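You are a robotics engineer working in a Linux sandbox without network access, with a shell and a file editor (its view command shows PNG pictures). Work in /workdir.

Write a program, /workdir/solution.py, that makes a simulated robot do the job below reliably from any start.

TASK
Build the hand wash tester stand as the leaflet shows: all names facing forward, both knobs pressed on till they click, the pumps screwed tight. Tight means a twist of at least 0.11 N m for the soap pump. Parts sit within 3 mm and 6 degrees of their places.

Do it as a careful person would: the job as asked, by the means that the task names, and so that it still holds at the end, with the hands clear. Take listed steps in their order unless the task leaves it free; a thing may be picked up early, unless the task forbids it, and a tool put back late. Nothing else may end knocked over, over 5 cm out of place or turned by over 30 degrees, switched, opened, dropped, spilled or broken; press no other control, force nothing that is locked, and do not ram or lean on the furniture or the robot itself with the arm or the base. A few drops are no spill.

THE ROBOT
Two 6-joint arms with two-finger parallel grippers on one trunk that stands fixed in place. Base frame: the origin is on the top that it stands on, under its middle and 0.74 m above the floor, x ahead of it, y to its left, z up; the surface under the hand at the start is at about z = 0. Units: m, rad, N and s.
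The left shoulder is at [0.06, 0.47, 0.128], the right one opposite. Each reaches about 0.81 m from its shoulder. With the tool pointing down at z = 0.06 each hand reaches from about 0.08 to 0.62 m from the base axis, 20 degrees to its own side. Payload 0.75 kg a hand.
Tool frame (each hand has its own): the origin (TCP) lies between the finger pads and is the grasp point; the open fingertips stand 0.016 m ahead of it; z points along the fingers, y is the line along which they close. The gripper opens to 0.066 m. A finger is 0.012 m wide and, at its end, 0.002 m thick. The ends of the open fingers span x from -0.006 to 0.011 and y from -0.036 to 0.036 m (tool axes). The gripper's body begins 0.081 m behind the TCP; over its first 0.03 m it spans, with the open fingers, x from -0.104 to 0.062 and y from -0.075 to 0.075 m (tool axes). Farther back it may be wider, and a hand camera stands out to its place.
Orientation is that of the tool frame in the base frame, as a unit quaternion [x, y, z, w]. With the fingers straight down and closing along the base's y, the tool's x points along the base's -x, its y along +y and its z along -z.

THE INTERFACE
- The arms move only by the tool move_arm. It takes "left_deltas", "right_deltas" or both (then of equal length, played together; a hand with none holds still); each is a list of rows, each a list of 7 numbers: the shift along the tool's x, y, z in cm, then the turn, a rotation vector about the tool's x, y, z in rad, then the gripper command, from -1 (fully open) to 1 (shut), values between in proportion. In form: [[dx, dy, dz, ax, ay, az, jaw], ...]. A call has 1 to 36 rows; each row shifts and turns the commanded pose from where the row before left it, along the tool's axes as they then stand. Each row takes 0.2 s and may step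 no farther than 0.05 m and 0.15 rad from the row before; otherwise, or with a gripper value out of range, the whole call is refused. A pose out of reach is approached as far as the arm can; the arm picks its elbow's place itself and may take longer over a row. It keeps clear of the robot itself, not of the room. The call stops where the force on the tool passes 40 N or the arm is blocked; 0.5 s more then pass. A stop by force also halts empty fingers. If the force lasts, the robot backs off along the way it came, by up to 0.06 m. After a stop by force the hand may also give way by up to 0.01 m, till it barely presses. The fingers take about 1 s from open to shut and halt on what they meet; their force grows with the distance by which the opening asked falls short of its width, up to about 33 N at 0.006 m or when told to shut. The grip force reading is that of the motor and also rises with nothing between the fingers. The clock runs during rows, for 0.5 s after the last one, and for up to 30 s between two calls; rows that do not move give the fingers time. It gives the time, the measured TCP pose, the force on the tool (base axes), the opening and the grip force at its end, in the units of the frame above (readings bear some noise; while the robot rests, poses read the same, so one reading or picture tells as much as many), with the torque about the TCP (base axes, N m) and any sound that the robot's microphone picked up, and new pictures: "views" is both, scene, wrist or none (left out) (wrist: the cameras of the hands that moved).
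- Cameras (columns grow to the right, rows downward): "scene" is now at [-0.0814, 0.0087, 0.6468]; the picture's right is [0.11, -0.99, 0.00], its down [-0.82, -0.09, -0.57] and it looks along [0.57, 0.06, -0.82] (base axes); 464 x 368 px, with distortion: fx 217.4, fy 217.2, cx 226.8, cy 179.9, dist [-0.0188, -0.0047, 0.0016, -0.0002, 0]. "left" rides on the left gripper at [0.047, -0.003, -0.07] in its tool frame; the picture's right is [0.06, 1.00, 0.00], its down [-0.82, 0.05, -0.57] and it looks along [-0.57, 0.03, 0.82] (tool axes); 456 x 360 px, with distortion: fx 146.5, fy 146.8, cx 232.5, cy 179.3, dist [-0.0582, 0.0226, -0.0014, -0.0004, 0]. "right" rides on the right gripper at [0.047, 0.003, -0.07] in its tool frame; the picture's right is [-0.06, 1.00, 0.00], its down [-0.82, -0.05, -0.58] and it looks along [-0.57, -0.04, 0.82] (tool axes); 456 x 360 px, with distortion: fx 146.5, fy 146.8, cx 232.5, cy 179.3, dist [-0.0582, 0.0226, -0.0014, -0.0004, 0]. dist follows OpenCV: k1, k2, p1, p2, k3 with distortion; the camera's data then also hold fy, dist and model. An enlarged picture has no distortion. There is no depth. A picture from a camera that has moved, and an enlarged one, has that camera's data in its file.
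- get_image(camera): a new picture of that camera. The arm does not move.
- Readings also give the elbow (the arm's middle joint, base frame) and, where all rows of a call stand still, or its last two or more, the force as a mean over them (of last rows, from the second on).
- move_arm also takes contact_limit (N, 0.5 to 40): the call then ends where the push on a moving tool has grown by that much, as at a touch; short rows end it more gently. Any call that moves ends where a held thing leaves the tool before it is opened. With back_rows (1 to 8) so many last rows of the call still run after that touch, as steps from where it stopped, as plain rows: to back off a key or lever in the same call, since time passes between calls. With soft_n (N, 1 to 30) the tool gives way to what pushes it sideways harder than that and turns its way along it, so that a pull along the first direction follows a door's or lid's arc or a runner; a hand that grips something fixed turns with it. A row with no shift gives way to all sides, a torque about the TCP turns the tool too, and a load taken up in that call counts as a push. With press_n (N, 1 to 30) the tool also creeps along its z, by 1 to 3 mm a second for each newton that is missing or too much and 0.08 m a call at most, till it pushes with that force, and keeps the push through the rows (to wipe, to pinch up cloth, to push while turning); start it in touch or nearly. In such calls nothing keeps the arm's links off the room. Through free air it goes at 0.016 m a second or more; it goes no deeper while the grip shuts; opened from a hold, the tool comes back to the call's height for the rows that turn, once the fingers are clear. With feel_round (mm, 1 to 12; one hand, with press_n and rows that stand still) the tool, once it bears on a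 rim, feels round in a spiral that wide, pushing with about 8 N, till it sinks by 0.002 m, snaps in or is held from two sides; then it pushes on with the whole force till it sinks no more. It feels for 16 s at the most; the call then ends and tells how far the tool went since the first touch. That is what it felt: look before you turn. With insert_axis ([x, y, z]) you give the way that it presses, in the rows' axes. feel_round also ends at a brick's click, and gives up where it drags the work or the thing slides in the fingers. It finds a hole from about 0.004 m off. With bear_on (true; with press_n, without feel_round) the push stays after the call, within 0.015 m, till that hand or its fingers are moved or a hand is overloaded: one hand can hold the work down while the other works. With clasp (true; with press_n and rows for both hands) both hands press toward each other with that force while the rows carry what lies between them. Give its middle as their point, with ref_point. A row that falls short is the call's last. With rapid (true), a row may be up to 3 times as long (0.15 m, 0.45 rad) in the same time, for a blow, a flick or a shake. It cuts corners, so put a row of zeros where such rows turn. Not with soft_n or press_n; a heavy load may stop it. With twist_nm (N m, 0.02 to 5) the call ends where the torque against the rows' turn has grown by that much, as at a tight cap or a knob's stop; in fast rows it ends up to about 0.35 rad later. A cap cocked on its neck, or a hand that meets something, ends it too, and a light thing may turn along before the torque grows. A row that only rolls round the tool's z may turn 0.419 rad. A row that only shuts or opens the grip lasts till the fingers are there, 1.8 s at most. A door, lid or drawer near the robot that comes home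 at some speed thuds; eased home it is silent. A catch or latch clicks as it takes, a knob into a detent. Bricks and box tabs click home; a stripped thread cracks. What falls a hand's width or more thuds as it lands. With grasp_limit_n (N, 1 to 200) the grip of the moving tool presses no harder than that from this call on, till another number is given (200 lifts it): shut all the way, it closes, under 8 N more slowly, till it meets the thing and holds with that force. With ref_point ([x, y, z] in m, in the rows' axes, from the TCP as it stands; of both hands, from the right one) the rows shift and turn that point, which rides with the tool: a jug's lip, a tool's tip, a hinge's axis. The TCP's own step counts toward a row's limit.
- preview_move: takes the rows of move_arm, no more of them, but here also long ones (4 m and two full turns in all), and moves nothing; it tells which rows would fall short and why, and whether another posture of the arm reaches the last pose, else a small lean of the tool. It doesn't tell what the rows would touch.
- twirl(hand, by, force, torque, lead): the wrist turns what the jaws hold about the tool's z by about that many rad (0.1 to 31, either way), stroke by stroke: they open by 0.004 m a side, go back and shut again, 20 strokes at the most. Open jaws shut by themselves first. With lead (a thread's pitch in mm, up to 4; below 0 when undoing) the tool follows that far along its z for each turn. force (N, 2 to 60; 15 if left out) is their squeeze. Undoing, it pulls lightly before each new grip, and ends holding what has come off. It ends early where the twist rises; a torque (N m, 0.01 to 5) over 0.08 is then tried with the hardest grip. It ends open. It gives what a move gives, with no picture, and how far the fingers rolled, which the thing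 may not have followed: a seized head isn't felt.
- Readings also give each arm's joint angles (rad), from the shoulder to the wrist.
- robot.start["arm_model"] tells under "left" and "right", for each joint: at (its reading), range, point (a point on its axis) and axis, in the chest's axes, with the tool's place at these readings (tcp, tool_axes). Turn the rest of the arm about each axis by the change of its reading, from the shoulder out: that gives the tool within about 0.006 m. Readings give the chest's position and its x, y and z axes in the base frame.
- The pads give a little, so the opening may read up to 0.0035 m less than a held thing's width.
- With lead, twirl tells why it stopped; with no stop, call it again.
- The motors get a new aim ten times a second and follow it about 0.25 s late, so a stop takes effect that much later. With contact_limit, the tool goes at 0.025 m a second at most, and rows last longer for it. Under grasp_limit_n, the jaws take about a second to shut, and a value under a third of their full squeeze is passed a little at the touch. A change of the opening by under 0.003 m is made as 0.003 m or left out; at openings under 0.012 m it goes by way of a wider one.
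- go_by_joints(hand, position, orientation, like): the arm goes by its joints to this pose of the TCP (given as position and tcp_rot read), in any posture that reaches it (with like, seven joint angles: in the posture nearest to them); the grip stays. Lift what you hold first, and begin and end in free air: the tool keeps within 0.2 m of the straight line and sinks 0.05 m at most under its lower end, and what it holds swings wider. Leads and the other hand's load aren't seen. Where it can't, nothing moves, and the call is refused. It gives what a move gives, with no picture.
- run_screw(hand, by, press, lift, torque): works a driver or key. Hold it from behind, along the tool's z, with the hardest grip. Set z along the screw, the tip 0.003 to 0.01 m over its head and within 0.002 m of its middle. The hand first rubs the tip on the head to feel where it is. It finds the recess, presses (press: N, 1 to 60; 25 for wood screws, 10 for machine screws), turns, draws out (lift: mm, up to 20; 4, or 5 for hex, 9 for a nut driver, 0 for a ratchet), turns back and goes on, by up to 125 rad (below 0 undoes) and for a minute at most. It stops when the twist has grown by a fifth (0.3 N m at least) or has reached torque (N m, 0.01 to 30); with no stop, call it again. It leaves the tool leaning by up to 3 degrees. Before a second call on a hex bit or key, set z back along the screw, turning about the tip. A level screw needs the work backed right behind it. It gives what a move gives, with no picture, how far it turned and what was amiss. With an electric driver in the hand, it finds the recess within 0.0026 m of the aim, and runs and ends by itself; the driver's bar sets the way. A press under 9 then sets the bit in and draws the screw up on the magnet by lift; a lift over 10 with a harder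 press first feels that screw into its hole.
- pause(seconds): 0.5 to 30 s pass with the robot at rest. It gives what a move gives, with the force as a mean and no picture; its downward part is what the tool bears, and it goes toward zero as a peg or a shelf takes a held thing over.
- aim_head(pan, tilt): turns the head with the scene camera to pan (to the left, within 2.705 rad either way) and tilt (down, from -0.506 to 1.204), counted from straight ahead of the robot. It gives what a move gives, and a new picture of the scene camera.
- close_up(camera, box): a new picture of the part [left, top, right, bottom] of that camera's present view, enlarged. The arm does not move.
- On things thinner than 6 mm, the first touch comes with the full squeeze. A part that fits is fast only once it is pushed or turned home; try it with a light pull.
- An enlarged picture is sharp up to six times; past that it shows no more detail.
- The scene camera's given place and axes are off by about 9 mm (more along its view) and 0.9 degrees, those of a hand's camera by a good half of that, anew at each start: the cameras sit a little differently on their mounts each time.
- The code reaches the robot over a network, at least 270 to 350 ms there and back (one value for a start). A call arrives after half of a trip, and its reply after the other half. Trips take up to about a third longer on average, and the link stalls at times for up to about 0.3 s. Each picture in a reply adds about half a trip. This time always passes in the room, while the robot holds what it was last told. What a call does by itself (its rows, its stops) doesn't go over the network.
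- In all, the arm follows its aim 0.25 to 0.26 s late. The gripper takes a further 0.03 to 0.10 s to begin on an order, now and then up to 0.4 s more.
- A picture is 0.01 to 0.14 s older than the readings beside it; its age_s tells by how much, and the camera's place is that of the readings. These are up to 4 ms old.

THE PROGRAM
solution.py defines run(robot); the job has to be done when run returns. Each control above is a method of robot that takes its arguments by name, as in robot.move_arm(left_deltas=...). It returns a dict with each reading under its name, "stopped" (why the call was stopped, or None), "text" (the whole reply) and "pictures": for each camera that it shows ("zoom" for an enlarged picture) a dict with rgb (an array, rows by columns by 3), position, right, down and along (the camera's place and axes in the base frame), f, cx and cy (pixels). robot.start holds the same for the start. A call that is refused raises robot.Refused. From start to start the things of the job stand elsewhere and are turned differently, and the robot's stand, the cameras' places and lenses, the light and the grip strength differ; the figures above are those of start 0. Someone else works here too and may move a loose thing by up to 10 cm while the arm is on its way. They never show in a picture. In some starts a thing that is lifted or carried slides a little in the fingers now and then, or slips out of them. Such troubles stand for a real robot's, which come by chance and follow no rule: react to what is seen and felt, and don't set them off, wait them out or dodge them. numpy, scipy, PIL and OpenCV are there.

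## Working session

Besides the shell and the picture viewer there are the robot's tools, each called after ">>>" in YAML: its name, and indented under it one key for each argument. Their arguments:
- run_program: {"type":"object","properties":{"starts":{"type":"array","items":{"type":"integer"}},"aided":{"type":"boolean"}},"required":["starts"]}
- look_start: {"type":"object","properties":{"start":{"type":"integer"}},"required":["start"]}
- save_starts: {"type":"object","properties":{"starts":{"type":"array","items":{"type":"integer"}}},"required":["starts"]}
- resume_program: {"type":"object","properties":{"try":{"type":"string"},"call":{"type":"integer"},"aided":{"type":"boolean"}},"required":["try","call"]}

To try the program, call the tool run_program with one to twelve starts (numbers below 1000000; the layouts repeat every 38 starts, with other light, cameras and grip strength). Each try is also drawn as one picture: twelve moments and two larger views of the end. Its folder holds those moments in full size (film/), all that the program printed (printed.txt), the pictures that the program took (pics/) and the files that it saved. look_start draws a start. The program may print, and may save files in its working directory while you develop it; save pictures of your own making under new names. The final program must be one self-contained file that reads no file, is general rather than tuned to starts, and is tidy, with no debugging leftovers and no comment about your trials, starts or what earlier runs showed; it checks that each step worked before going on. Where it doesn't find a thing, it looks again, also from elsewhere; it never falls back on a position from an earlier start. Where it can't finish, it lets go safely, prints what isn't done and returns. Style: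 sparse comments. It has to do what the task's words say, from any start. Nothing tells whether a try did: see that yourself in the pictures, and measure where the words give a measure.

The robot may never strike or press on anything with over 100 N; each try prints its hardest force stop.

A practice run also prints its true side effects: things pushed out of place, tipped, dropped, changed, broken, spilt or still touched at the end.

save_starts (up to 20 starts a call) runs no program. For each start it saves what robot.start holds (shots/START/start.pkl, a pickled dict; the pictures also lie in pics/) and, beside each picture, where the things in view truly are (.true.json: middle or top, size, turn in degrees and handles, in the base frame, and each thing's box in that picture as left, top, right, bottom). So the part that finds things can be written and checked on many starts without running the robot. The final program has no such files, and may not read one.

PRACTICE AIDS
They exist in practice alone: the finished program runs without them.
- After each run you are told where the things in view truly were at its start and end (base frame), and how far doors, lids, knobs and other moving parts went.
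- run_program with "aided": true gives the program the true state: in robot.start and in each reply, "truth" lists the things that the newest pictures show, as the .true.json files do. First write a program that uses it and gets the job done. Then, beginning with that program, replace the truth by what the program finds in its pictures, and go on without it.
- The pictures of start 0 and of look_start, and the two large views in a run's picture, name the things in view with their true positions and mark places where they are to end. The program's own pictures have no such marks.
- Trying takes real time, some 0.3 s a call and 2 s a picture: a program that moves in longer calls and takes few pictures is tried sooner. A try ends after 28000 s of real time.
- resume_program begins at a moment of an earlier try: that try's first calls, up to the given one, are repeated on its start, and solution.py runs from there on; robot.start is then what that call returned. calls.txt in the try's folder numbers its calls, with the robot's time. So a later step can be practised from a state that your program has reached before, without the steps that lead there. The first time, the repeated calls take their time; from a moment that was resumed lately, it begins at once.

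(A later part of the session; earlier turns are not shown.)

```bash
cd /workdir && wc -l src/*.py exp/*.py tools/*.py && cat src/00_head.py
```

```text
    95 src/00_head.py
   194 src/10_shapes.py
   229 src/20_vision.py
   232 src/30_arm.py
    95 src/35_things.py
   129 src/40_room.py
   110 src/50_calibration.py
   274 src/60_search.py
   106 src/70_plan.py
   167 src/80_handling.py
    15 exp/cal1.py
    30 exp/cal2.py
    38 exp/cal3.py
    38 exp/cal4.py
    38 exp/cal5.py
    47 exp/debug.py
    41 exp/e1.py
    37 exp/e2.py
    34 exp/e3.py
     8 exp/e4.py
    19 exp/e5.py
    17 exp/e6.py
    19 exp/e7.py
    34 exp/fing.py
    18 exp/geo1.py
    47 exp/geo2.py
    23 exp/lag.py
    67 exp/lib0.py
    53 tools/common.py
    43 tools/dev.py
     9 tools/fits.py
    13 tools/found.py
     5 tools/l6.py
    16 tools/mont.py
  2340 total
"""Builds the hand wash tester stand: bottles, tiles, bar, knobs, pumps."""
import itertools
from functools import lru_cache

import cv2
import numpy as np
from scipy import ndimage
from scipy.optimize import least_squares
from scipy.spatial import ConvexHull
from scipy.spatial.transform import Rotation

MM = 0.001
DEG = np.pi / 180
X, Y, Z = np.eye(3)
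norm = np.linalg.norm
inv = np.linalg.inv


class Failed(Exception):
    """A step did not work out."""


class Lost(Failed):
    def __init__(self, thing):
        super().__init__(f"the {thing.name} isn't where it was")
        thing.pose = None


# ---------------------------------------------------------------- geometry

def turn(rotvec):
    return Rotation.from_rotvec(rotvec).as_matrix()


def rotvec(R):
    return Rotation.from_matrix(R).as_rotvec()


def frame(R=np.eye(3), p=(0, 0, 0)):
    R, p = np.asarray(R), np.asarray(p, float)
    M = np.zeros(np.broadcast_shapes(R.shape[:-2], p.shape[:-1]) + (4, 4))
    M[..., :3, :3], M[..., :3, 3], M[..., 3, 3] = R, p, 1
    return M


def shift(p):
    return frame(p=p)


def spin(axis, angle):
    return frame(turn(np.multiply.outer(angle, axis)))


def carry(M, points):
    return np.asarray(points) @ np.swapaxes(M[..., :3, :3], -1, -2) + (
        M[..., None, :3, 3] if np.ndim(points) > 1 else M[..., :3, 3])


def nudge(M, twist, pivot):
    """M shifted by twist[:3] and turned by twist[3:] about a point, in the outer axes."""
    R = turn(twist[..., 3:])
    return frame(R, twist[..., :3] + pivot - R @ pivot) @ M


def offset(A, B, pivot):
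    """The twist that nudges A to B."""
    D = B @ inv(A)
    return np.concatenate([carry(D, pivot) - pivot, rotvec(D[..., :3, :3])], -1)


def unit(v):
    return v / np.maximum(norm(v, axis=-1, keepdims=True), 1e-12)


def wrap(angle):
    return (angle + np.pi) % (2 * np.pi) - np.pi


def heading(v):
    return np.arctan2(v[..., 1], v[..., 0])


def between(a, b):
    return np.arccos(np.clip(np.sum(unit(a) * unit(b), -1), -1, 1))


def circle(n):
    return np.arange(n) * 2 * np.pi / n


def levelled(M):
    """The nearest pose that stands flat on the table."""
    return shift(M[:3, 3] * [1, 1, 0]) @ spin(Z, np.arctan2(M[1, 0] - M[0, 1], M[0, 0] + M[1, 1]))
```

```bash
cd /workdir && cat src/10_shapes.py src/20_vision.py
```

```text
# ---------------------------------------------------------------- shapes of the parts

class Solid:
    """A convex body."""

    def __init__(self, corners):
        self.corners = np.asarray(corners, float)
        self.planes = np.unique(ConvexHull(self.corners).equations.round(6), axis=0)
        self.centre = self.corners.mean(0)
        self.radius = norm(self.corners - self.centre, axis=1).max()

    def gap(self, points):
        return (points @ self.planes[:, :3].T + self.planes[:, 3]).max(-1)

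    def hides(self, points, eye, grown=0.0):
        start = points @ self.planes[:, :3].T + self.planes[:, 3] - grown
        slope = (eye - points) @ self.planes[:, :3].T + 1e-12
        t = -start / slope
        return np.where(slope < 0, t, 0).max(1) < np.minimum(np.where(slope > 0, t, 1).min(1), 1)


def block(low, high):
    return Solid(list(itertools.product(*zip(low, high))))


class Shape:
    """Solids and sampled edges of a thing. Sizes are given in mm."""

    def __init__(self, step):
        self.step = step
        self.solids = []
        self.points, self.along, self.face_a, self.face_b = (np.zeros((0, 3)) for _ in range(4))
        self.radius, self.owner = np.zeros(0), np.zeros(0, int)

    def add(self, points, along, face_a, face_b, radius=0.0):
        n = len(points)
        self.points = np.vstack([self.points, points * MM])
        self.along = np.vstack([self.along, np.broadcast_to(along, (n, 3))])
        self.face_a = np.vstack([self.face_a, np.broadcast_to(face_a, (n, 3))])
        self.face_b = np.vstack([self.face_b, np.broadcast_to(face_b, (n, 3))])
        self.radius = np.append(self.radius, np.broadcast_to(radius * MM, n))
        self.owner = np.append(self.owner, np.full(n, len(self.solids) - 1))

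    def spread(self, length):
        n = max(3, round(length / self.step))
        return (np.arange(n) + 0.75) / (n + 0.5)

    def line(self, a, b, face_a, face_b, radius=0.0):
        self.add(a + np.outer(self.spread(norm(b - a)), b - a), unit(b - a), face_a, face_b, radius)

    def ring(self, centre, r, up, out=1, radius=0.0):
        n = max(12, round(2 * np.pi * r / self.step))
        radial = spin(Z, circle(n))[:, :3, 0]
        self.add(centre + radial * (r - radius) - up * radius * Z, np.cross(Z, radial), up * Z, out * radial, radius)

    def box(self, low, high, radius=0.0):
        low, high = np.array(low, float), np.array(high, float)
        self.solids.append(block(low * MM, high * MM))
        mid, half = (low + high) / 2, (high - low) / 2 - radius
        for t, a, b in ((X, Y, Z), (Y, Z, X), (Z, X, Y)):
            for i, j in itertools.product((-1, 1), repeat=2):
                corner = mid + (i * a + j * b) * half
                self.line(corner - t * half, corner + t * half, i * a, j * b, radius)
        return self

    def drum(self, r, z0, z1, r1=None, at=(0, 0), rims=(-1, 1), sides=True, radius=0.0):
        r1 = r if r1 is None else r1
        radial = spin(Z, circle(12))[:, :3, 0]
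        foot, top = np.array([*at, z0], float), np.array([*at, z1], float)
        self.solids.append(Solid(np.vstack([foot + radial * r, top + radial * r1]) * MM))
        for up in rims:
            self.ring(top if up > 0 else foot, r1 if up > 0 else r, up, radius=radius)
        s = self.spread(z1 - z0)
        for side in (-1, 1) if sides else ():
            self.add(foot + np.outer(s, top - foot), side * Z, 0 * Z, 0 * Z, r + s * (r1 - r))
        return self

    def recess(self, centre, length, width):
        half = np.array([length, width, 0]) / 2
        for t, out in ((X, Y), (X, -Y), (Y, X), (Y, -X)):
            mid = centre + out * half
            self.line(mid - t * half, mid + t * half, Z, -Z - 0.01 * out)

    def join(self, other, pose):
        R = pose[:3, :3].T
        self.add(carry(pose, other.points) / MM, other.along @ R, other.face_a @ R, other.face_b @ R, other.radius / MM)
        self.owner[-len(other.owner):] = other.owner + len(self.solids)
        self.solids += [Solid(carry(pose, solid.corners)) for solid in other.solids]
        return self

    @property
    def corners(self):
        return np.vstack([solid.corners for solid in self.solids])

    def seen_from(self, eye):
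        """Visible edge samples: indices, places, outward directions, and which lie on an outline."""
        sight = unit(eye - self.points)
        a, b = np.sum(sight * self.face_a, 1), np.sum(sight * self.face_b, 1)
        ridge = self.face_a + self.face_b
        flank = ~ridge.any(1)
        out = unit(np.cross(self.along, sight))
        out[np.sum(out * ridge, 1) < 0] *= -1
        outline = np.where(flank, np.abs(np.sum(sight * self.along, 1)) < 0.97, (a > 0) != (b > 0))
        crease = (a > 0.25) & (b > 0.25)
        points = self.points + self.radius[:, None] * np.where(outline[:, None], out, unit(ridge))
        shown = outline | crease
        probe = points + 0.4 * MM * np.where(outline[:, None], out, sight)
        for k, solid in enumerate(self.solids):
            rest = np.flatnonzero(shown & (self.owner != k))
            shown[rest] &= ~solid.hides(probe[rest] + sight[rest] * MM, eye, -0.1 * MM)
            outline[rest] &= ~solid.hides(probe[rest], probe[rest] - sight[rest])
        index = np.flatnonzero(shown)
        return index, points[index], out[index], outline[index]


COLOURS = ("pink", "yellow", "green", "purple")
POCKET_X = (-90, -30, 30, 90)
POST_X = (-136, 136)
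ROW_Y, SLOT_Y = 15.8, -35.1
BASE_TOP, POCKET_FLOOR, SLOT_FLOOR, BAR_Z, PIN_TOP = 28, 8, 16, 78.3, 97
SHOULDER, NECK_TOP, BAR_THICKNESS, REST_TOP, HOLDER_TOP = 70, 94, 7, 12, 73.5


def base_shape():
    shape = Shape(5).box((-152, -50, 0), (152, 50, BASE_TOP))
    for x in POCKET_X:
        shape.recess(np.array([x, ROW_Y, BASE_TOP - 0.5]), 43.7, 43.7)
        shape.recess(np.array([x, SLOT_Y, BASE_TOP - 0.5]), 45.7, 13.7)
    for x in POST_X:
        shape.drum(6, BASE_TOP, BAR_Z, at=(x, ROW_Y), rims=(), sides=False)
        shape.drum(3, BAR_Z, PIN_TOP, at=(x, ROW_Y), rims=(), sides=False)
    return shape


def bottle_shape():
    return Shape(2.5).box((-21, -21, 0), (21, 21, SHOULDER), 2).drum(11, SHOULDER, NECK_TOP, rims=(1,), radius=2.5)


def tile_shape():
    return Shape(2).box((-22, -6, 0), (22, 6, 30), 1.5)


def bar_shape():
    shape = Shape(3).box((-150, -20, 0), (150, 20, BAR_THICKNESS))
    for x in POCKET_X + POST_X:
        shape.ring(np.array([x, 0, BAR_THICKNESS]), 12.3 if x in POCKET_X else 3.5, 1, -1)
    return shape


def rest_shape():
    return Shape(4).box((-65, -33, 0), (-53, 33, REST_TOP)).box((53, -33, 0), (65, 33, REST_TOP))


def knob_shape():
    return Shape(1.5).drum(10, 0, 15).drum(10, 15, 18, 7, rims=(1,), sides=False)


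@lru_cache(None)
def pump_shape(nozzle=None):
    """A pump from its collar's lower rim, with the nozzle turned by so many rad from the front."""
    shape = Shape(1.8).drum(15, 0, 17, radius=0.8).drum(4.5, 17, 29, rims=()).drum(11, 29, 41.3, radius=2.4)
    shape.drum(5.5, -13, 0, rims=()).drum(2.2, -22, -13, 5.5, rims=()).drum(2, -65.3, -22, rims=(-1,), radius=1)
    if nozzle is not None:
        shape.join(Shape(1.5).box((-4, -26, 33.5), (4, -9, 40.5), 1.5), spin(Z, nozzle))
    return shape


def holder_shape():
    return Shape(4).box((-55.5, -55.5, 0), (55.5, 55.5, HOLDER_TOP))


def leaflet_shape():
    shape = Shape(8).join(Shape(8).box((0, -210, 0), (2, 210, 297)), spin(Y, 32 * DEG))
    shape.solids.append(Solid([(x, y, z) for y in (-0.2, 0.2) for x, z in ((0.01, 0), (0.16, 0.24), (0.23, 0))]))
    return shape


def finger_shape(side):
    """A finger, from its tip's inner face. Only the edges that the hand's camera sees are sampled."""
    shape, mirror, facing = Shape(2), np.array([1, side, 1]), unit(np.array([47, 0, -80.0]))
    for a, b, out in (((9.05, -0.4, 15.9), (16.25, 15.5, -20), X + side * Y),
                      ((-1.2, -0.2, 15.9), (-15.7, 3.4, -30), -side * Y),
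                      ((9.05, -0.1, 15.9), (-1.2, -0.2, 15.9), -side * Y)):
        shape.line(a * mirror, b * mirror, facing, 0.01 * out - facing)
    for sections in (((16, -1.2, 9, 0, 0.5), (-40, -19, 20.3, 4, 24.5)),
                     ((-38, -19, 20, 4, 24), (-52, -27, 30, 5, 29), (-76, -25, 25, 7, 29))):
        shape.solids.append(Solid([np.array([x, y, z]) * mirror * MM for z, x0, x1, y0, y1 in sections
                                   for x in (x0, x1) for y in (y0, y1)]))
    return shape


FINGERS = {side: finger_shape(side) for side in (-1, 1)}


# ---------------------------------------------------------------- fitting shapes to pictures

HUES = {"wood": (31, 10), "yellow": (50, 8), "green": (141, 30), "purple": (263, 22), "pink": (340, 17)}
REVERSED = {"white": 0.6, "metal": 1}  # worth of an outline where the thing is darker than its ground


def balanced(rgb):
    """The picture scaled so that the grey table top comes out near 1 in each channel."""
    image = rgb.astype(np.float32)
    smooth = cv2.blur(image, (5, 5))[::3, ::3].reshape(-1, 3) + 1
    level = smooth.mean(1)
    cast = smooth / level[:, None]
    grey = (level > 45) & (np.abs(cast[:, 1] - 1.02) < 0.05) & (np.abs(cast[:, 2] - cast[:, 0] - 0.15) < 0.45)
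    if grey.sum() < 50:
        return image / 110
    return image / (np.median(cast[grey], 0) * np.median(level[grey])).astype(np.float32)


class View:
    """A picture with its lens, and the best known pose of its camera."""

    def __init__(self, picture):
        self.rgb = balanced(picture["rgb"])
        self.size = np.array(self.rgb.shape[1::-1])
        self.focal = np.array([picture["f"], picture.get("fy", picture["f"])])
        self.centre = np.array([picture["cx"], picture["cy"]]) - 0.5
        self.dist = np.array(picture.get("dist", np.zeros(5)), float)
        axes = np.array([picture["right"], picture["down"], picture["along"]]).T
        self.pose = self.given = frame(turn(rotvec(axes)), picture["position"])
        self.fingers = []
        self.maps = {}

    def pixels(self, local):
        depth = np.maximum(local[..., 2], 1e-3)
        x, y = np.clip(local[..., 0] / depth, -4, 4), np.clip(local[..., 1] / depth, -4, 4)
        if self.dist.any():
            k1, k2, p1, p2, _ = self.dist
            r = x * x + y * y
            k = 1 + r * (k1 + k2 * r)
            x, y = x * k + 2 * p1 * x * y + p2 * (r + 2 * x * x), y * k + p1 * (r + 2 * y * y) + 2 * p2 * x * y
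        return np.stack([x, y], -1) * self.focal + self.centre

    def project(self, points):
        return self.pixels(carry(inv(self.pose), points))

    def inside(self, uv, margin=2):
        return np.all((uv >= margin) & (uv <= self.size - 1 - margin), -1)

    def tone(self, name):
        """How much each pixel looks like the named material, from 0 to about 1."""
        if name not in self.maps:
            smooth = cv2.GaussianBlur(self.rgb, (0, 0), 0.9)
            hue, saturation, value = cv2.split(cv2.cvtColor(smooth + 0.02, cv2.COLOR_RGB2HSV))
            if name in HUES:
                middle, width = HUES[name]
                tone = np.exp(-(((hue - middle + 180) % 360 - 180) / width) ** 4)
                tone *= np.clip(saturation / 0.2 - 0.6, 0, 1) * np.clip(value / 0.12 - 0.8, 0, 1)
                if name == "wood":
                    bright = np.percentile(value[tone > 0.5], 80) if (tone > 0.5).any() else 1
                    tone *= np.minimum(value / bright, 1.2)
            elif name == "black":
                tone = np.clip((0.7 - value) / 0.45, 0, 1.3)
            else:
                tone = smooth.min(2) * np.clip(2 - saturation / 0.2, 0, 1)
            self.maps[name] = tone.astype(np.float32)
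        return self.maps[name]


def sample(image, uv):
    uv = uv.astype(np.float32)
    return cv2.remap(image, uv[..., 0], uv[..., 1], cv2.INTER_LINEAR, borderMode=cv2.BORDER_REPLICATE)


def hidden(points, eyes, screens):
    """Which lines of sight are cut by one of the (solid, pose) pairs."""
    points, eyes = np.broadcast_arrays(np.atleast_2d(points), eyes)
    rays, cut = unit(eyes - points), np.zeros(len(points), bool)
    for solid, pose in screens:
        to_centre = carry(pose, solid.centre) - points
        near = np.sum(to_centre ** 2, 1) - np.sum(to_centre * rays, 1) ** 2 < (solid.radius + MM) ** 2
        if near.any():
            cut[near] |= solid.hides(carry(inv(pose), points[near]), carry(inv(pose), eyes[near]), MM)
    return cut


class Guess:
    """A pose that may be off by about `spread` (three shifts, three turns) along `axes`."""

    def __init__(self, pose, spread=(0,) * 6, pivot=None, axes=np.eye(3)):
        self.start = pose
        self.pivot = pose[:3, 3] if pivot is None else pivot
        self.spread = np.kron(np.eye(2), axes) * np.multiply(spread, [MM] * 3 + [DEG] * 3)
        self.u = np.zeros(6)
        self.covariance = self.spread @ self.spread.T

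    def at(self, u):
        return nudge(self.start, u @ self.spread.T, self.pivot)

    @property
    def pose(self):
        return self.at(self.u)


class Sight:
    """One shape as one view shows it. `screens` are (solid, pose) pairs that may hide it."""

    def __init__(self, view, shape, tone, thing, camera=None, screens=()):
        self.view, self.shape, self.tone, self.thing = view, shape, view.tone(tone), thing
        self.coloured, self.reversed = tone in COLOURS, REVERSED.get(tone, -1)
        self.camera = camera or Guess(view.pose)
        self.screens = list(screens)
        self.share = self.count = self.cover = 0

    def pixels(self, points, thing=None, camera=None):
        thing = self.thing.pose if thing is None else thing
        camera = self.camera.pose if camera is None else camera
        return self.view.pixels(carry(inv(camera) @ thing, points))

    def varied(self, points, guess, u):
        pose = guess.at(u)
        return self.pixels(points, pose if guess is self.thing else None, pose if guess is self.camera else None)

    def shows(self, points):
        thing, camera = self.thing.pose, self.camera.pose
        screens = self.screens + [(solid, camera @ pose) for solid, pose in self.view.fingers]
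        return (self.view.inside(self.pixels(points)) & (carry(inv(camera) @ thing, points)[:, 2] > 0.01)
                & ~hidden(carry(thing, points), camera[:3, 3], screens))

    def choose(self):
        """Picks the edge samples that should be visible."""
        index, points, out, outline = self.shape.seen_from(carry(inv(self.thing.pose), self.camera.pose[:3, 3]))
        keep = self.shows(points)
        self.cover = keep.sum() / max(len(keep), 1)
        self.index, self.points, self.outline = index[keep], points[keep], outline[keep]
        self.uv = self.pixels(self.points)
        self.tangent = unit(self.pixels(self.points + 0.2 * MM * self.shape.along[self.index]) - self.uv)
        self.normal = self.tangent[:, ::-1] * [1, -1]
        outward = np.sum((self.pixels(self.points + MM * out[keep]) - self.uv) * self.normal, 1)
        self.normal[outward < 0] *= -1
        self.scale = np.abs(outward) + 1e-6
        return len(self.index) >= 6

    def contrast(self, uv, blur):
        """How well the outline, placed at uv, parts the shape's material from the rest."""
        tone = cv2.GaussianBlur(self.tone, (0, 0), blur)
        uv, step = uv[:, self.outline], self.normal[self.outline] * (blur + 1)
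        rise = sample(tone, uv - step) - sample(tone, uv + step)
        if self.reversed > 0:
            step = step[:, ::-1] * [1, -1]
            rise = 2 * (np.maximum(rise, -self.reversed * rise) - np.abs(sample(tone, uv - step) - sample(tone, uv + step)))
        return np.tanh(rise * self.view.inside(uv) / 0.3).sum(1) / max(self.outline.sum(), 1)

    def seek(self, guess, grain, draws=1200):
        """Coarse search over one guess; `grain` is the size of the shape's features in mm."""
        rng = np.random.default_rng(0)
        best, width, score = guess.u[None], 1.3, [0]
        for blur in (1, 0.7, 0.5, 0.3):
            if not self.choose() or not self.outline.any():
                return 0
            tries = best[rng.integers(len(best), size=draws)] + rng.normal(0, width, (draws, 6))
            tries[:len(best)] = best
            score = self.contrast(self.varied(self.points, guess, tries), max(0.8, blur * grain * np.median(self.scale)))
            best = tries[np.argsort(0.002 * np.sum(tries ** 2, 1) - score)[:8]]
            guess.u, width, draws = best[0], width * (0.25 if blur == 1 else 0.5), 400
        return max(score)

    def match(self, reach):
        """Finds the picture's edge within `reach` mm of each sample."""
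        if not self.choose():
            self.found, self.weight = self.uv, np.zeros(len(self.uv))
            return
        span = np.clip(reach * self.scale, 2.5, 30)
        steps = np.arange(-int(span.max()) - 4, int(span.max()) + 5)
        line = self.uv[:, None] + steps[:, None] * self.normal[:, None]
        side = (self.tangent * np.clip(self.scale * self.shape.step / 5, 0.5, 2)[:, None])[:, None]
        colour = sum(sample(self.view.rgb, line + k * side) for k in range(-2, 3)) / 5
        if self.coloured:
            light = colour[:, len(steps) // 2 - 4:len(steps) // 2].mean((1, 2), keepdims=True)
            colour = (colour - 0.9 * self.outline[:, None, None] * colour.mean(2, keepdims=True)) / (0.08 + 0.5 * light)
        tone = sum(sample(self.tone, line + k * side) for k in (-1.5, 0, 1.5)) / 3
        strength = norm(ndimage.gaussian_filter1d(colour, 1.0, axis=1, order=1), axis=2)
        before, here, after = strength[:, 2:-4], strength[:, 3:-3], strength[:, 4:-2]
        inner, outer = tone[:, :-6], tone[:, 6:]
        crease = 2 * np.minimum(inner, outer) - 1 if self.coloured else inner + outer
        fitting = np.where(self.outline[:, None], (inner - outer) / 0.3, crease).clip(max(self.reversed, 0), 1)
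        quality = np.minimum(here / 0.04, 1 + here) * fitting * ((here >= before) & (here > after))
        away = steps[3:-3] / span[:, None]
        rows, best = np.arange(len(line)), np.argmax(quality * np.maximum(1 - 0.6 * away ** 2, 0), 1)
        a, b, c = before[rows, best], here[rows, best], after[rows, best]
        fine = np.clip(0.5 * (a - c) / np.minimum(a - 2 * b + c, -1e-9), -0.5, 0.5)
        self.found = self.uv + (steps[3:-3][best] + fine)[:, None] * self.normal
        self.weight = np.clip(quality[rows, best] * 1.5 - 0.1, 0, 1) * np.where(self.outline, 1, 0.3)

    def misses(self, uv):
        return np.sum((uv - self.found) * self.normal, -1)


def fit(sights, reaches=(3, 2, 1.2, 0.8)):
    """Moves all guesses till the shapes' edges lie on those in the pictures."""
    guesses = list({id(g): g for s in sights for g in (s.thing, s.camera) if g.spread.any()}.values())
    size = 6 * len(guesses)
    for reach in reaches:
        for sight in sights:
            sight.match(reach)
        for strictness in (1, 0.6, 0.4):
            hessian, slope = np.eye(size), np.concatenate([g.u for g in guesses])
            for sight in sights:
                miss = sight.misses(sight.pixels(sight.points))
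                jacobian = np.zeros((size, len(miss)))
                for i, g in enumerate(guesses):
                    if g is sight.thing or g is sight.camera:
                        moved = sight.varied(sight.points, g, g.u + 1e-3 * np.eye(6))
                        jacobian[6 * i:6 * i + 6] = (sight.misses(moved) - miss) / 1e-3
                tolerance = np.maximum(strictness * reach * sight.scale, 0.6)
                weight = sight.weight / (1 + (miss / tolerance) ** 2) ** 2 / (1 + (0.5 * sight.scale) ** 2)
                hessian += (jacobian * weight) @ jacobian.T
                slope += jacobian @ (weight * miss)
            for g, step in zip(guesses, np.linalg.solve(hessian, slope).reshape(-1, 6)):
                g.u = g.u - step
    covariance = inv(hessian)
    for i, g in enumerate(guesses):
        g.covariance = g.spread @ covariance[6 * i:6 * i + 6, 6 * i:6 * i + 6] @ g.spread.T
    for sight in sights:
        miss = np.abs(sight.misses(sight.pixels(sight.points)))
        sight.good = (miss < np.maximum(1.0, 0.6 * sight.scale)) & (sight.weight > 0.1)
        sight.count = np.sum(sight.good & sight.outline)
        sight.share = sight.count / max(sight.outline.sum(), 1)
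```

```bash
cd /workdir && cat src/30_arm.py src/35_things.py
```

```text
# ---------------------------------------------------------------- arms

UPPER, FORE, HAND = np.array([0.06, 0, 0.3]), 0.3, 0.1998
JOINT_LOW = np.array([-2.0, -1.2, 0.4, -2.9, 0.25, -2.97])
JOINT_HIGH = np.array([2.0, 1.17, 2.85, 2.9, 2.12, 2.97])
FRICTION = np.array([6.3, 11, 8.5, 2, 2.5, 6.5]) * 1e-3
OPEN = 0.066


def beads(a, b, r0, r1, n):
    return np.column_stack([np.linspace(a, b, n), np.linspace(r0, r1, n)]) * MM


FINGER_BALLS = np.vstack([beads((x0, 1, 15), (x1, 4.5, 3), 1.5, 4, 4) for x0, x1 in ((0, -2), (8, 8))]
                         + [beads((x0, 6.5, -4), (x1, 17, -52), 5.5, 15, 6) for x0, x1 in ((-3, -15), (8, 16))])
HAND_BALLS = np.vstack([beads((x, -65, -89), (x, 65, -89), 23, 23, 7) for x in (-12, 12)]
                       + [beads((55, 0, -85), (40, 0, -88), 20, 16, 2), beads((0, 0, -120), (0, 0, -200), 40, 48, 3),
                          beads((-50, 0, -128), (-105, 0, -122), 30, 38, 3)])
UPPER_BALLS = np.vstack([beads((0, 0, 150), (0, 0, 300), 24, 24, 4), beads((60, 0, 300), (60, 0, 300), 55, 55, 1)])
FORE_BALLS = beads((0, 0, 60), (0, 0, 250), 38, 42, 4)


def place_balls(M, balls):
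    centres = carry(M, balls[:, :3])
    return np.concatenate([centres, np.broadcast_to(balls[:, 3:], centres.shape[:-1] + (1,))], -1)


def hand_balls(opening):
    finger = FINGER_BALLS + [0, opening / 2, 0, 0]
    return np.vstack([finger, finger * [1, -1, 1, 1], HAND_BALLS])


class Link:
    """The connection to the robot, with its latest readings."""

    def __init__(self, robot):
        self.robot, self.state = robot, robot.start

    def call(self, name, **arguments):
        try:
            reply = getattr(self.robot, name)(**arguments)
        except self.robot.Refused as refusal:
            raise Failed(f"{name} was refused: {refusal}")
        if "left_position" in reply:
            self.state = reply
        return reply


class Camera:
    def __init__(self, link, name):
        self.link, self.name = link, name
        self.wide = View(link.robot.start["pictures"][name])
        self.error = np.eye(4)

    def eye(self):
        return self.wide.given @ self.error

    def locate(self, view):
        view.pose = view.given @ self.error
        return view

    def shoot(self, points=None, margin=8):
        """A picture, enlarged so that it just holds the given points."""
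        if points is None:
            return self.locate(View(self.link.call("get_image", camera=self.name)["pictures"][self.name]))
        size = self.wide.size
        local = carry(inv(self.eye()), points)
        uv = np.clip(local[:, :2] / np.maximum(local[:, 2:], 0.005) * self.wide.focal + self.wide.centre, 0, size)
        low, high = uv.min(0) - margin, uv.max(0) + margin
        half = size * np.clip(max((high - low) / size), 1 / 6, 0.98) / 2
        middle = np.clip((low + high) / 2, half, size - half)
        box = np.round([*(middle - half), *(middle + half)]).astype(int).tolist()
        return self.locate(View(self.link.call("close_up", camera=self.name, box=box)["pictures"]["zoom"]))


class Arm(Camera):
    """One arm and its camera. Joint angles and poses are the true ones, as far as calibration knows them."""

    def __init__(self, link, name):
        super().__init__(link, name)
        self.side = 1 if name == "left" else -1
        self.shoulder = np.array([0.06, 0.47 * self.side, 0.128])
        self.zero = np.zeros(6)
        self.mount = self.nominal_mount = inv(self.read_pose()) @ self.wide.given
        self.aim = None
        self.jaw = OPEN
        self.bias = np.zeros(6)
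        self.held = self.grasp = None

    def reading(self, key):
        return self.link.state[f"{self.name}_{key}"]

    def read_pose(self):
        return frame(Rotation.from_quat(self.reading("tcp_rot")).as_matrix(), self.reading("position"))

    @property
    def q(self):
        return self.solve(self.read_pose()) + self.zero

    @property
    def pose(self):
        return self.tool(self.q)

    @property
    def opening(self):
        return self.reading("grip_width")

    def links(self, q):
        q = np.moveaxis(q, -1, 0)
        upper = shift(self.shoulder) @ spin(Z, q[0]) @ spin(Y, q[1])
        fore = upper @ shift(UPPER) @ spin(Y, q[2])
        return upper, fore, fore @ shift(FORE * Z) @ spin(Z, q[3]) @ spin(Y, q[4]) @ spin(Z, q[5]) @ shift(HAND * Z)

    def tool(self, q):
        return self.links(q)[2]

    def solve(self, M):
        wrist = M[..., :3, 3] - HAND * M[..., :3, 2] - self.shoulder
        a, crank, d = norm(UPPER), np.arctan2(UPPER[0], UPPER[2]), norm(wrist, axis=-1)
        lean = between(wrist, Z) - np.arccos(np.clip((a * a + d * d - FORE ** 2) / (2 * a * d), -1, 1))
        bend = np.pi - np.arccos(np.clip((a * a + FORE ** 2 - d * d) / (2 * a * FORE), -1, 1))
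        N = spin(Y, -lean - bend) @ spin(Z, -heading(wrist)) @ M
        return np.stack([heading(wrist), lean - crank, bend + crank, np.arctan2(N[..., 1, 2], N[..., 0, 2]),
                         np.arccos(np.clip(N[..., 2, 2], -1, 1)), np.arctan2(N[..., 2, 1], -N[..., 2, 0])], -1)

    @staticmethod
    def leeway(q):
        return np.minimum(q - JOINT_LOW, JOINT_HIGH - q).min(-1)

    def balls(self, q, opening):
        upper, fore, tool = self.links(q)
        return np.concatenate([place_balls(tool, hand_balls(opening)), place_balls(upper, UPPER_BALLS),
                               place_balls(fore, FORE_BALLS)], -2)

    def sag(self, q):
        """How far the weight of the arm turns the shoulder and the elbow past their commands."""
        upper, fore, tool = self.links(q)
        masses = [(0.8, carry(upper, [0.02, 0, 0.2])), (0.73, carry(fore, 0.185 * Z)), (0.66, carry(tool, -0.1 * Z))]
        sag = np.zeros(6)
        for joint, link in ((1, upper), (2, fore)):
            moment = sum(np.cross(at - link[:3, 3], -9.81 * mass * Z) for mass, at in masses[joint - 1:])
            sag[joint] = 0.003 * moment @ link[:3, 1]
        return sag

    def eye(self):
        return self.pose @ self.mount

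    def locate(self, view):
        view.q = self.solve(view.given @ inv(self.nominal_mount)) + self.zero
        view.tool = self.tool(view.q)
        view.pose = view.tool @ self.mount
        view.fingers = [(solid, inv(self.mount) @ shift(side * self.opening / 2 * Y))
                        for side, finger in FINGERS.items() for solid in finger.solids]
        return view

    def take_over(self):
        """Commands the present pose anew, so that the commanded pose is known."""
        self.aim = self.tool(self.q - self.zero - self.sag(self.q))
        self.link.call("go_by_joints", hand=self.name, position=self.aim[:3, 3].tolist(),
                       orientation=Rotation.from_matrix(self.aim[:3, :3]).as_quat().tolist(),
                       like=self.reading("joint angles"))

    def send(self, aims, **options):
        """Plays commanded poses. A stop is a failure, unless the options ask for one."""
        rows, last = [], self.aim
        for aim in aims:
            step = inv(last) @ aim
            n = int(max(norm(step[:3, 3]) / 0.049, norm(rotvec(step[:3, :3])) / 0.149)) + 1
            for i in range(n):
                part = rotvec(step[:3, :3]) / n
                move = turn(-i * part) @ step[:3, 3] / n
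                last = last @ frame(turn(part), move)
                rows.append(([*np.round([*move * 100, *part], 7).tolist(), float(1 - 2 * self.jaw / OPEN)], last))
        for first in range(0, len(rows), 36):
            chunk = rows[first:first + 36]
            reply = self.link.call("move_arm", **{f"{self.name}_deltas": [row for row, _ in chunk]}, **options)
            self.aim = chunk[-1][1]
            if reply["stopped"]:
                self.aim = self.read_pose()
                if not options:
                    raise Failed(reply["stopped"])
                break
        return reply

    def command(self, q):
        return q - self.zero - self.sag(q) + self.bias

    def follow(self, path, dwell=1, **options):
        """Moves through joint angles, leading each joint by its sag and its friction."""
        last, aims, way = self.q, [], np.zeros(6)
        for q in path:
            way = np.clip(way + (q - last) / 0.002, -1, 1)
            aims.append(self.tool(self.command(q) + way * FRICTION))
            last = q
        return self.send(aims + aims[-1:] * dwell + [self.tool(self.command(last))], **options)

    def straight(self, start, goal, step):
        """Joint angles along a straight way of the tool."""
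        twist = offset(start, goal, start[:3, 3])
        n = int(max(norm(twist[:3]) / step, norm(twist[3:]) / 0.1)) + 1
        path = self.solve(nudge(start, np.outer(np.arange(1, n + 1) / n, twist), start[:3, 3]))
        jump = np.abs(np.diff(np.vstack([self.solve(start), path]), axis=0)).max()
        if self.leeway(path).min() < min(self.leeway(self.solve(start)), 0) - 0.06 or jump > 1:
            raise Failed(f"the {self.name} hand can't go straight there")
        return path

    def glide(self, *goals, step=0.012, start=None, **options):
        stops = [self.pose if start is None else start, *goals]
        return self.follow(np.vstack([self.straight(a, b, step) for a, b in zip(stops, goals)]), **options)

    def learn(self, goal):
        """Takes up what the last free move missed its goal by."""
        self.bias = np.clip(self.bias + 0.8 * (self.solve(goal) - self.q), -0.025, 0.025)

    def arrive(self, goal):
        """Comes down to a pose with each joint always moving the same way, which makes its friction repeat."""
        top = shift(0.012 * Z) @ goal
        q, up = self.solve(goal), self.solve(top)
        way = np.where(q - up > -0.001, 1, -1)
        for _ in range(3):
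            self.follow(np.vstack([self.straight(self.pose, top, 0.008)[:-1], up - np.outer([7, 7, 3], way) * 1e-3,
                                   np.linspace(up, q, 5)]), dwell=2)
            note("arrive", offset(goal, self.pose, goal[:3, 3]) / U6, self.bias * 1000)
            self.learn(goal)
            if norm((self.pose - goal)[:2, 3]) < 0.6 * MM:
                return

    def grip(self, opening, **options):
        self.jaw = np.clip(opening, 0, OPEN)
        return self.send([self.aim] * 3, **options)


# ---------------------------------------------------------------- the things of the job

class Kind:
    """A sort of thing. Sizes are in mm.

    grain: size of the features that it is found by; sides: how often it repeats in a turn (0: round);
    tilts: the angles that it can rest at; faces: the turns that change nothing but the place of its name;
    name_zone: half width, y, lower and upper end of the name.
    """

    def __init__(self, name, shape, tone, grain, sides, tilts=(0,), faces=(np.eye(4),), name_zone=None):
        self.name, self.shape, self.tone, self.grain, self.sides = name, shape, tone, grain, sides
        self.faces, self.name_zone = np.array(faces), name_zone
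        self.middle = (shape.corners.min(0) + shape.corners.max(0)) / 2
        self.radius = norm(shape.corners - self.middle, axis=1).max()
        self.rests = [self.resting(spin(X, tilt * DEG)) for tilt in tilts]

    def resting(self, attitude):
        return shift(-np.append(carry(attitude, self.middle)[:2], carry(attitude, self.shape.corners)[:, 2].min())) @ attitude

    def handled(self, height, depth, widths, standoff, entry, hover, balls):
        """Held at `height`, `depth` ahead of the TCP. It sinks `entry` into its place, coming from `hover` above."""
        self.hold, self.standoff, self.entry, self.hover = height * MM * Z, standoff * MM, entry * MM, hover * MM
        self.balls = balls
        lean, side = (a.ravel() for a in np.meshgrid(circle(36), circle(4 if self.sides else 16)))
        self.grasps = shift(np.array([3.5, 0, depth]) * MM) @ spin(Y, np.pi + lean) @ spin(Z, side) @ shift(-self.hold)
        self.widths = np.where(np.abs(np.sin(side)) > 0.7, *widths) * MM
        return self


def cage(half_x, half_y, z0, z1, r, n):
    return np.vstack([beads((x, y, z0), (x, y, z1), r, r, n) for x in (-half_x, half_x) for y in {-half_y, half_y}])


BASE = Kind("base", base_shape(), "wood", 6, 1)
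HOLDER = Kind("pump holder", holder_shape(), "wood", 6, 4)
LEAFLET = Kind("leaflet", leaflet_shape(), "white", 15, 1)
BAR_REST = Kind("bar rest", rest_shape(), "wood", 4, 2)
BAR = Kind("bar", bar_shape(), "metal", 4, 2, faces=spin(Z, circle(2))).handled(
    3.5, 10, (300, 40), 55, 17, 40, np.vstack([beads((-144, y, 3.5), (144, y, 3.5), 8, 8, 20) for y in (-13, 13)]))
BAR.rests.insert(0, shift(REST_TOP * MM * Z))
BOTTLE = Kind("bottle", bottle_shape(), None, 5, 4, (0, 90), spin(Z, circle(4)), (13, -21, 38, 62)).handled(
    56, 5, (42, 42), 75, 20, 45, np.vstack([cage(12, 12, 11, 60, 13, 5), beads((0, 0, 83), (0, 0, 83), 14, 14, 1)]))
TILE = Kind("tile", tile_shape(), None, 3, 2, (0, 90),
            [flip @ half for flip in (np.eye(4), shift(0.03 * Z) @ spin(Y, np.pi)) for half in spin(Z, circle(2))],
            (11, -6, 15, 22)).handled(23, 8, (44, 12), 50, 12, 35, np.vstack([cage(x, 0, 6, 24, 8, 3) for x in (5, 16)]))
KNOB = Kind("knob", knob_shape(), "black", 3, 0, (0, 90, 180)).handled(
    10, 10, (20, 20), 50, 12, 35, beads((0, 0, 9), (0, 0, 9), 13, 13, 1))
PUMP = Kind("pump", pump_shape(), "white", 3, 0, (100, 86)).handled(
    8.5, 8, (30, 30), 60, 10, 90, np.vstack([beads((0, 0, -63), (0, 0, -8), 4, 7, 8), beads((0, 0, 8), (0, 0, 33), 17, 26, 2)]))


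class Thing:
    def __init__(self, kind, colour=None, seat=None):
        self.kind, self.tone, self.name = kind, colour or kind.tone, f"{colour} {kind.name}" if colour else kind.name
        self.seat = seat
        self.pose = self.nozzle = None
        self.rest, self.crooked = kind.rests[0], False
        self.placed = self.sought = False
        self.failures = 0
        self.evidence = np.zeros(len(kind.faces))

    @property
    def shape(self):
        return self.kind.shape if self.nozzle is None else pump_shape(self.nozzle)

    @property
    def middle(self):
        return carry(self.pose, self.kind.middle)

    @property
    def corners(self):
        return carry(self.pose, self.shape.corners)

    @property
    def front_known(self):
        return not self.kind.name_zone or np.diff(np.sort(self.evidence))[-1] >= 1

    def settled(self):
        """Its pose, put back exactly on what it rests on."""
        return self.pose if self.crooked else shift(self.middle * [1, 1, 0]) @ frame(
            levelled(self.pose @ inv(self.rest))[:3, :3]) @ self.rest


def seat(x, y, z):
    return shift(np.array([x, y, z]) * MM)


def make_things():
    return ([Thing(kind) for kind in (BASE, LEAFLET, HOLDER, BAR_REST)] + [Thing(BAR, seat=seat(0, ROW_Y, BAR_Z))]
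            + [Thing(BOTTLE, colour, seat(x, ROW_Y, POCKET_FLOOR)) for colour, x in zip(COLOURS, POCKET_X)]
            + [Thing(TILE, colour, seat(x, SLOT_Y, SLOT_FLOOR)) for colour, x in zip(COLOURS, POCKET_X)]
            + [Thing(KNOB) for _ in POST_X] + [Thing(PUMP) for _ in POCKET_X])
```

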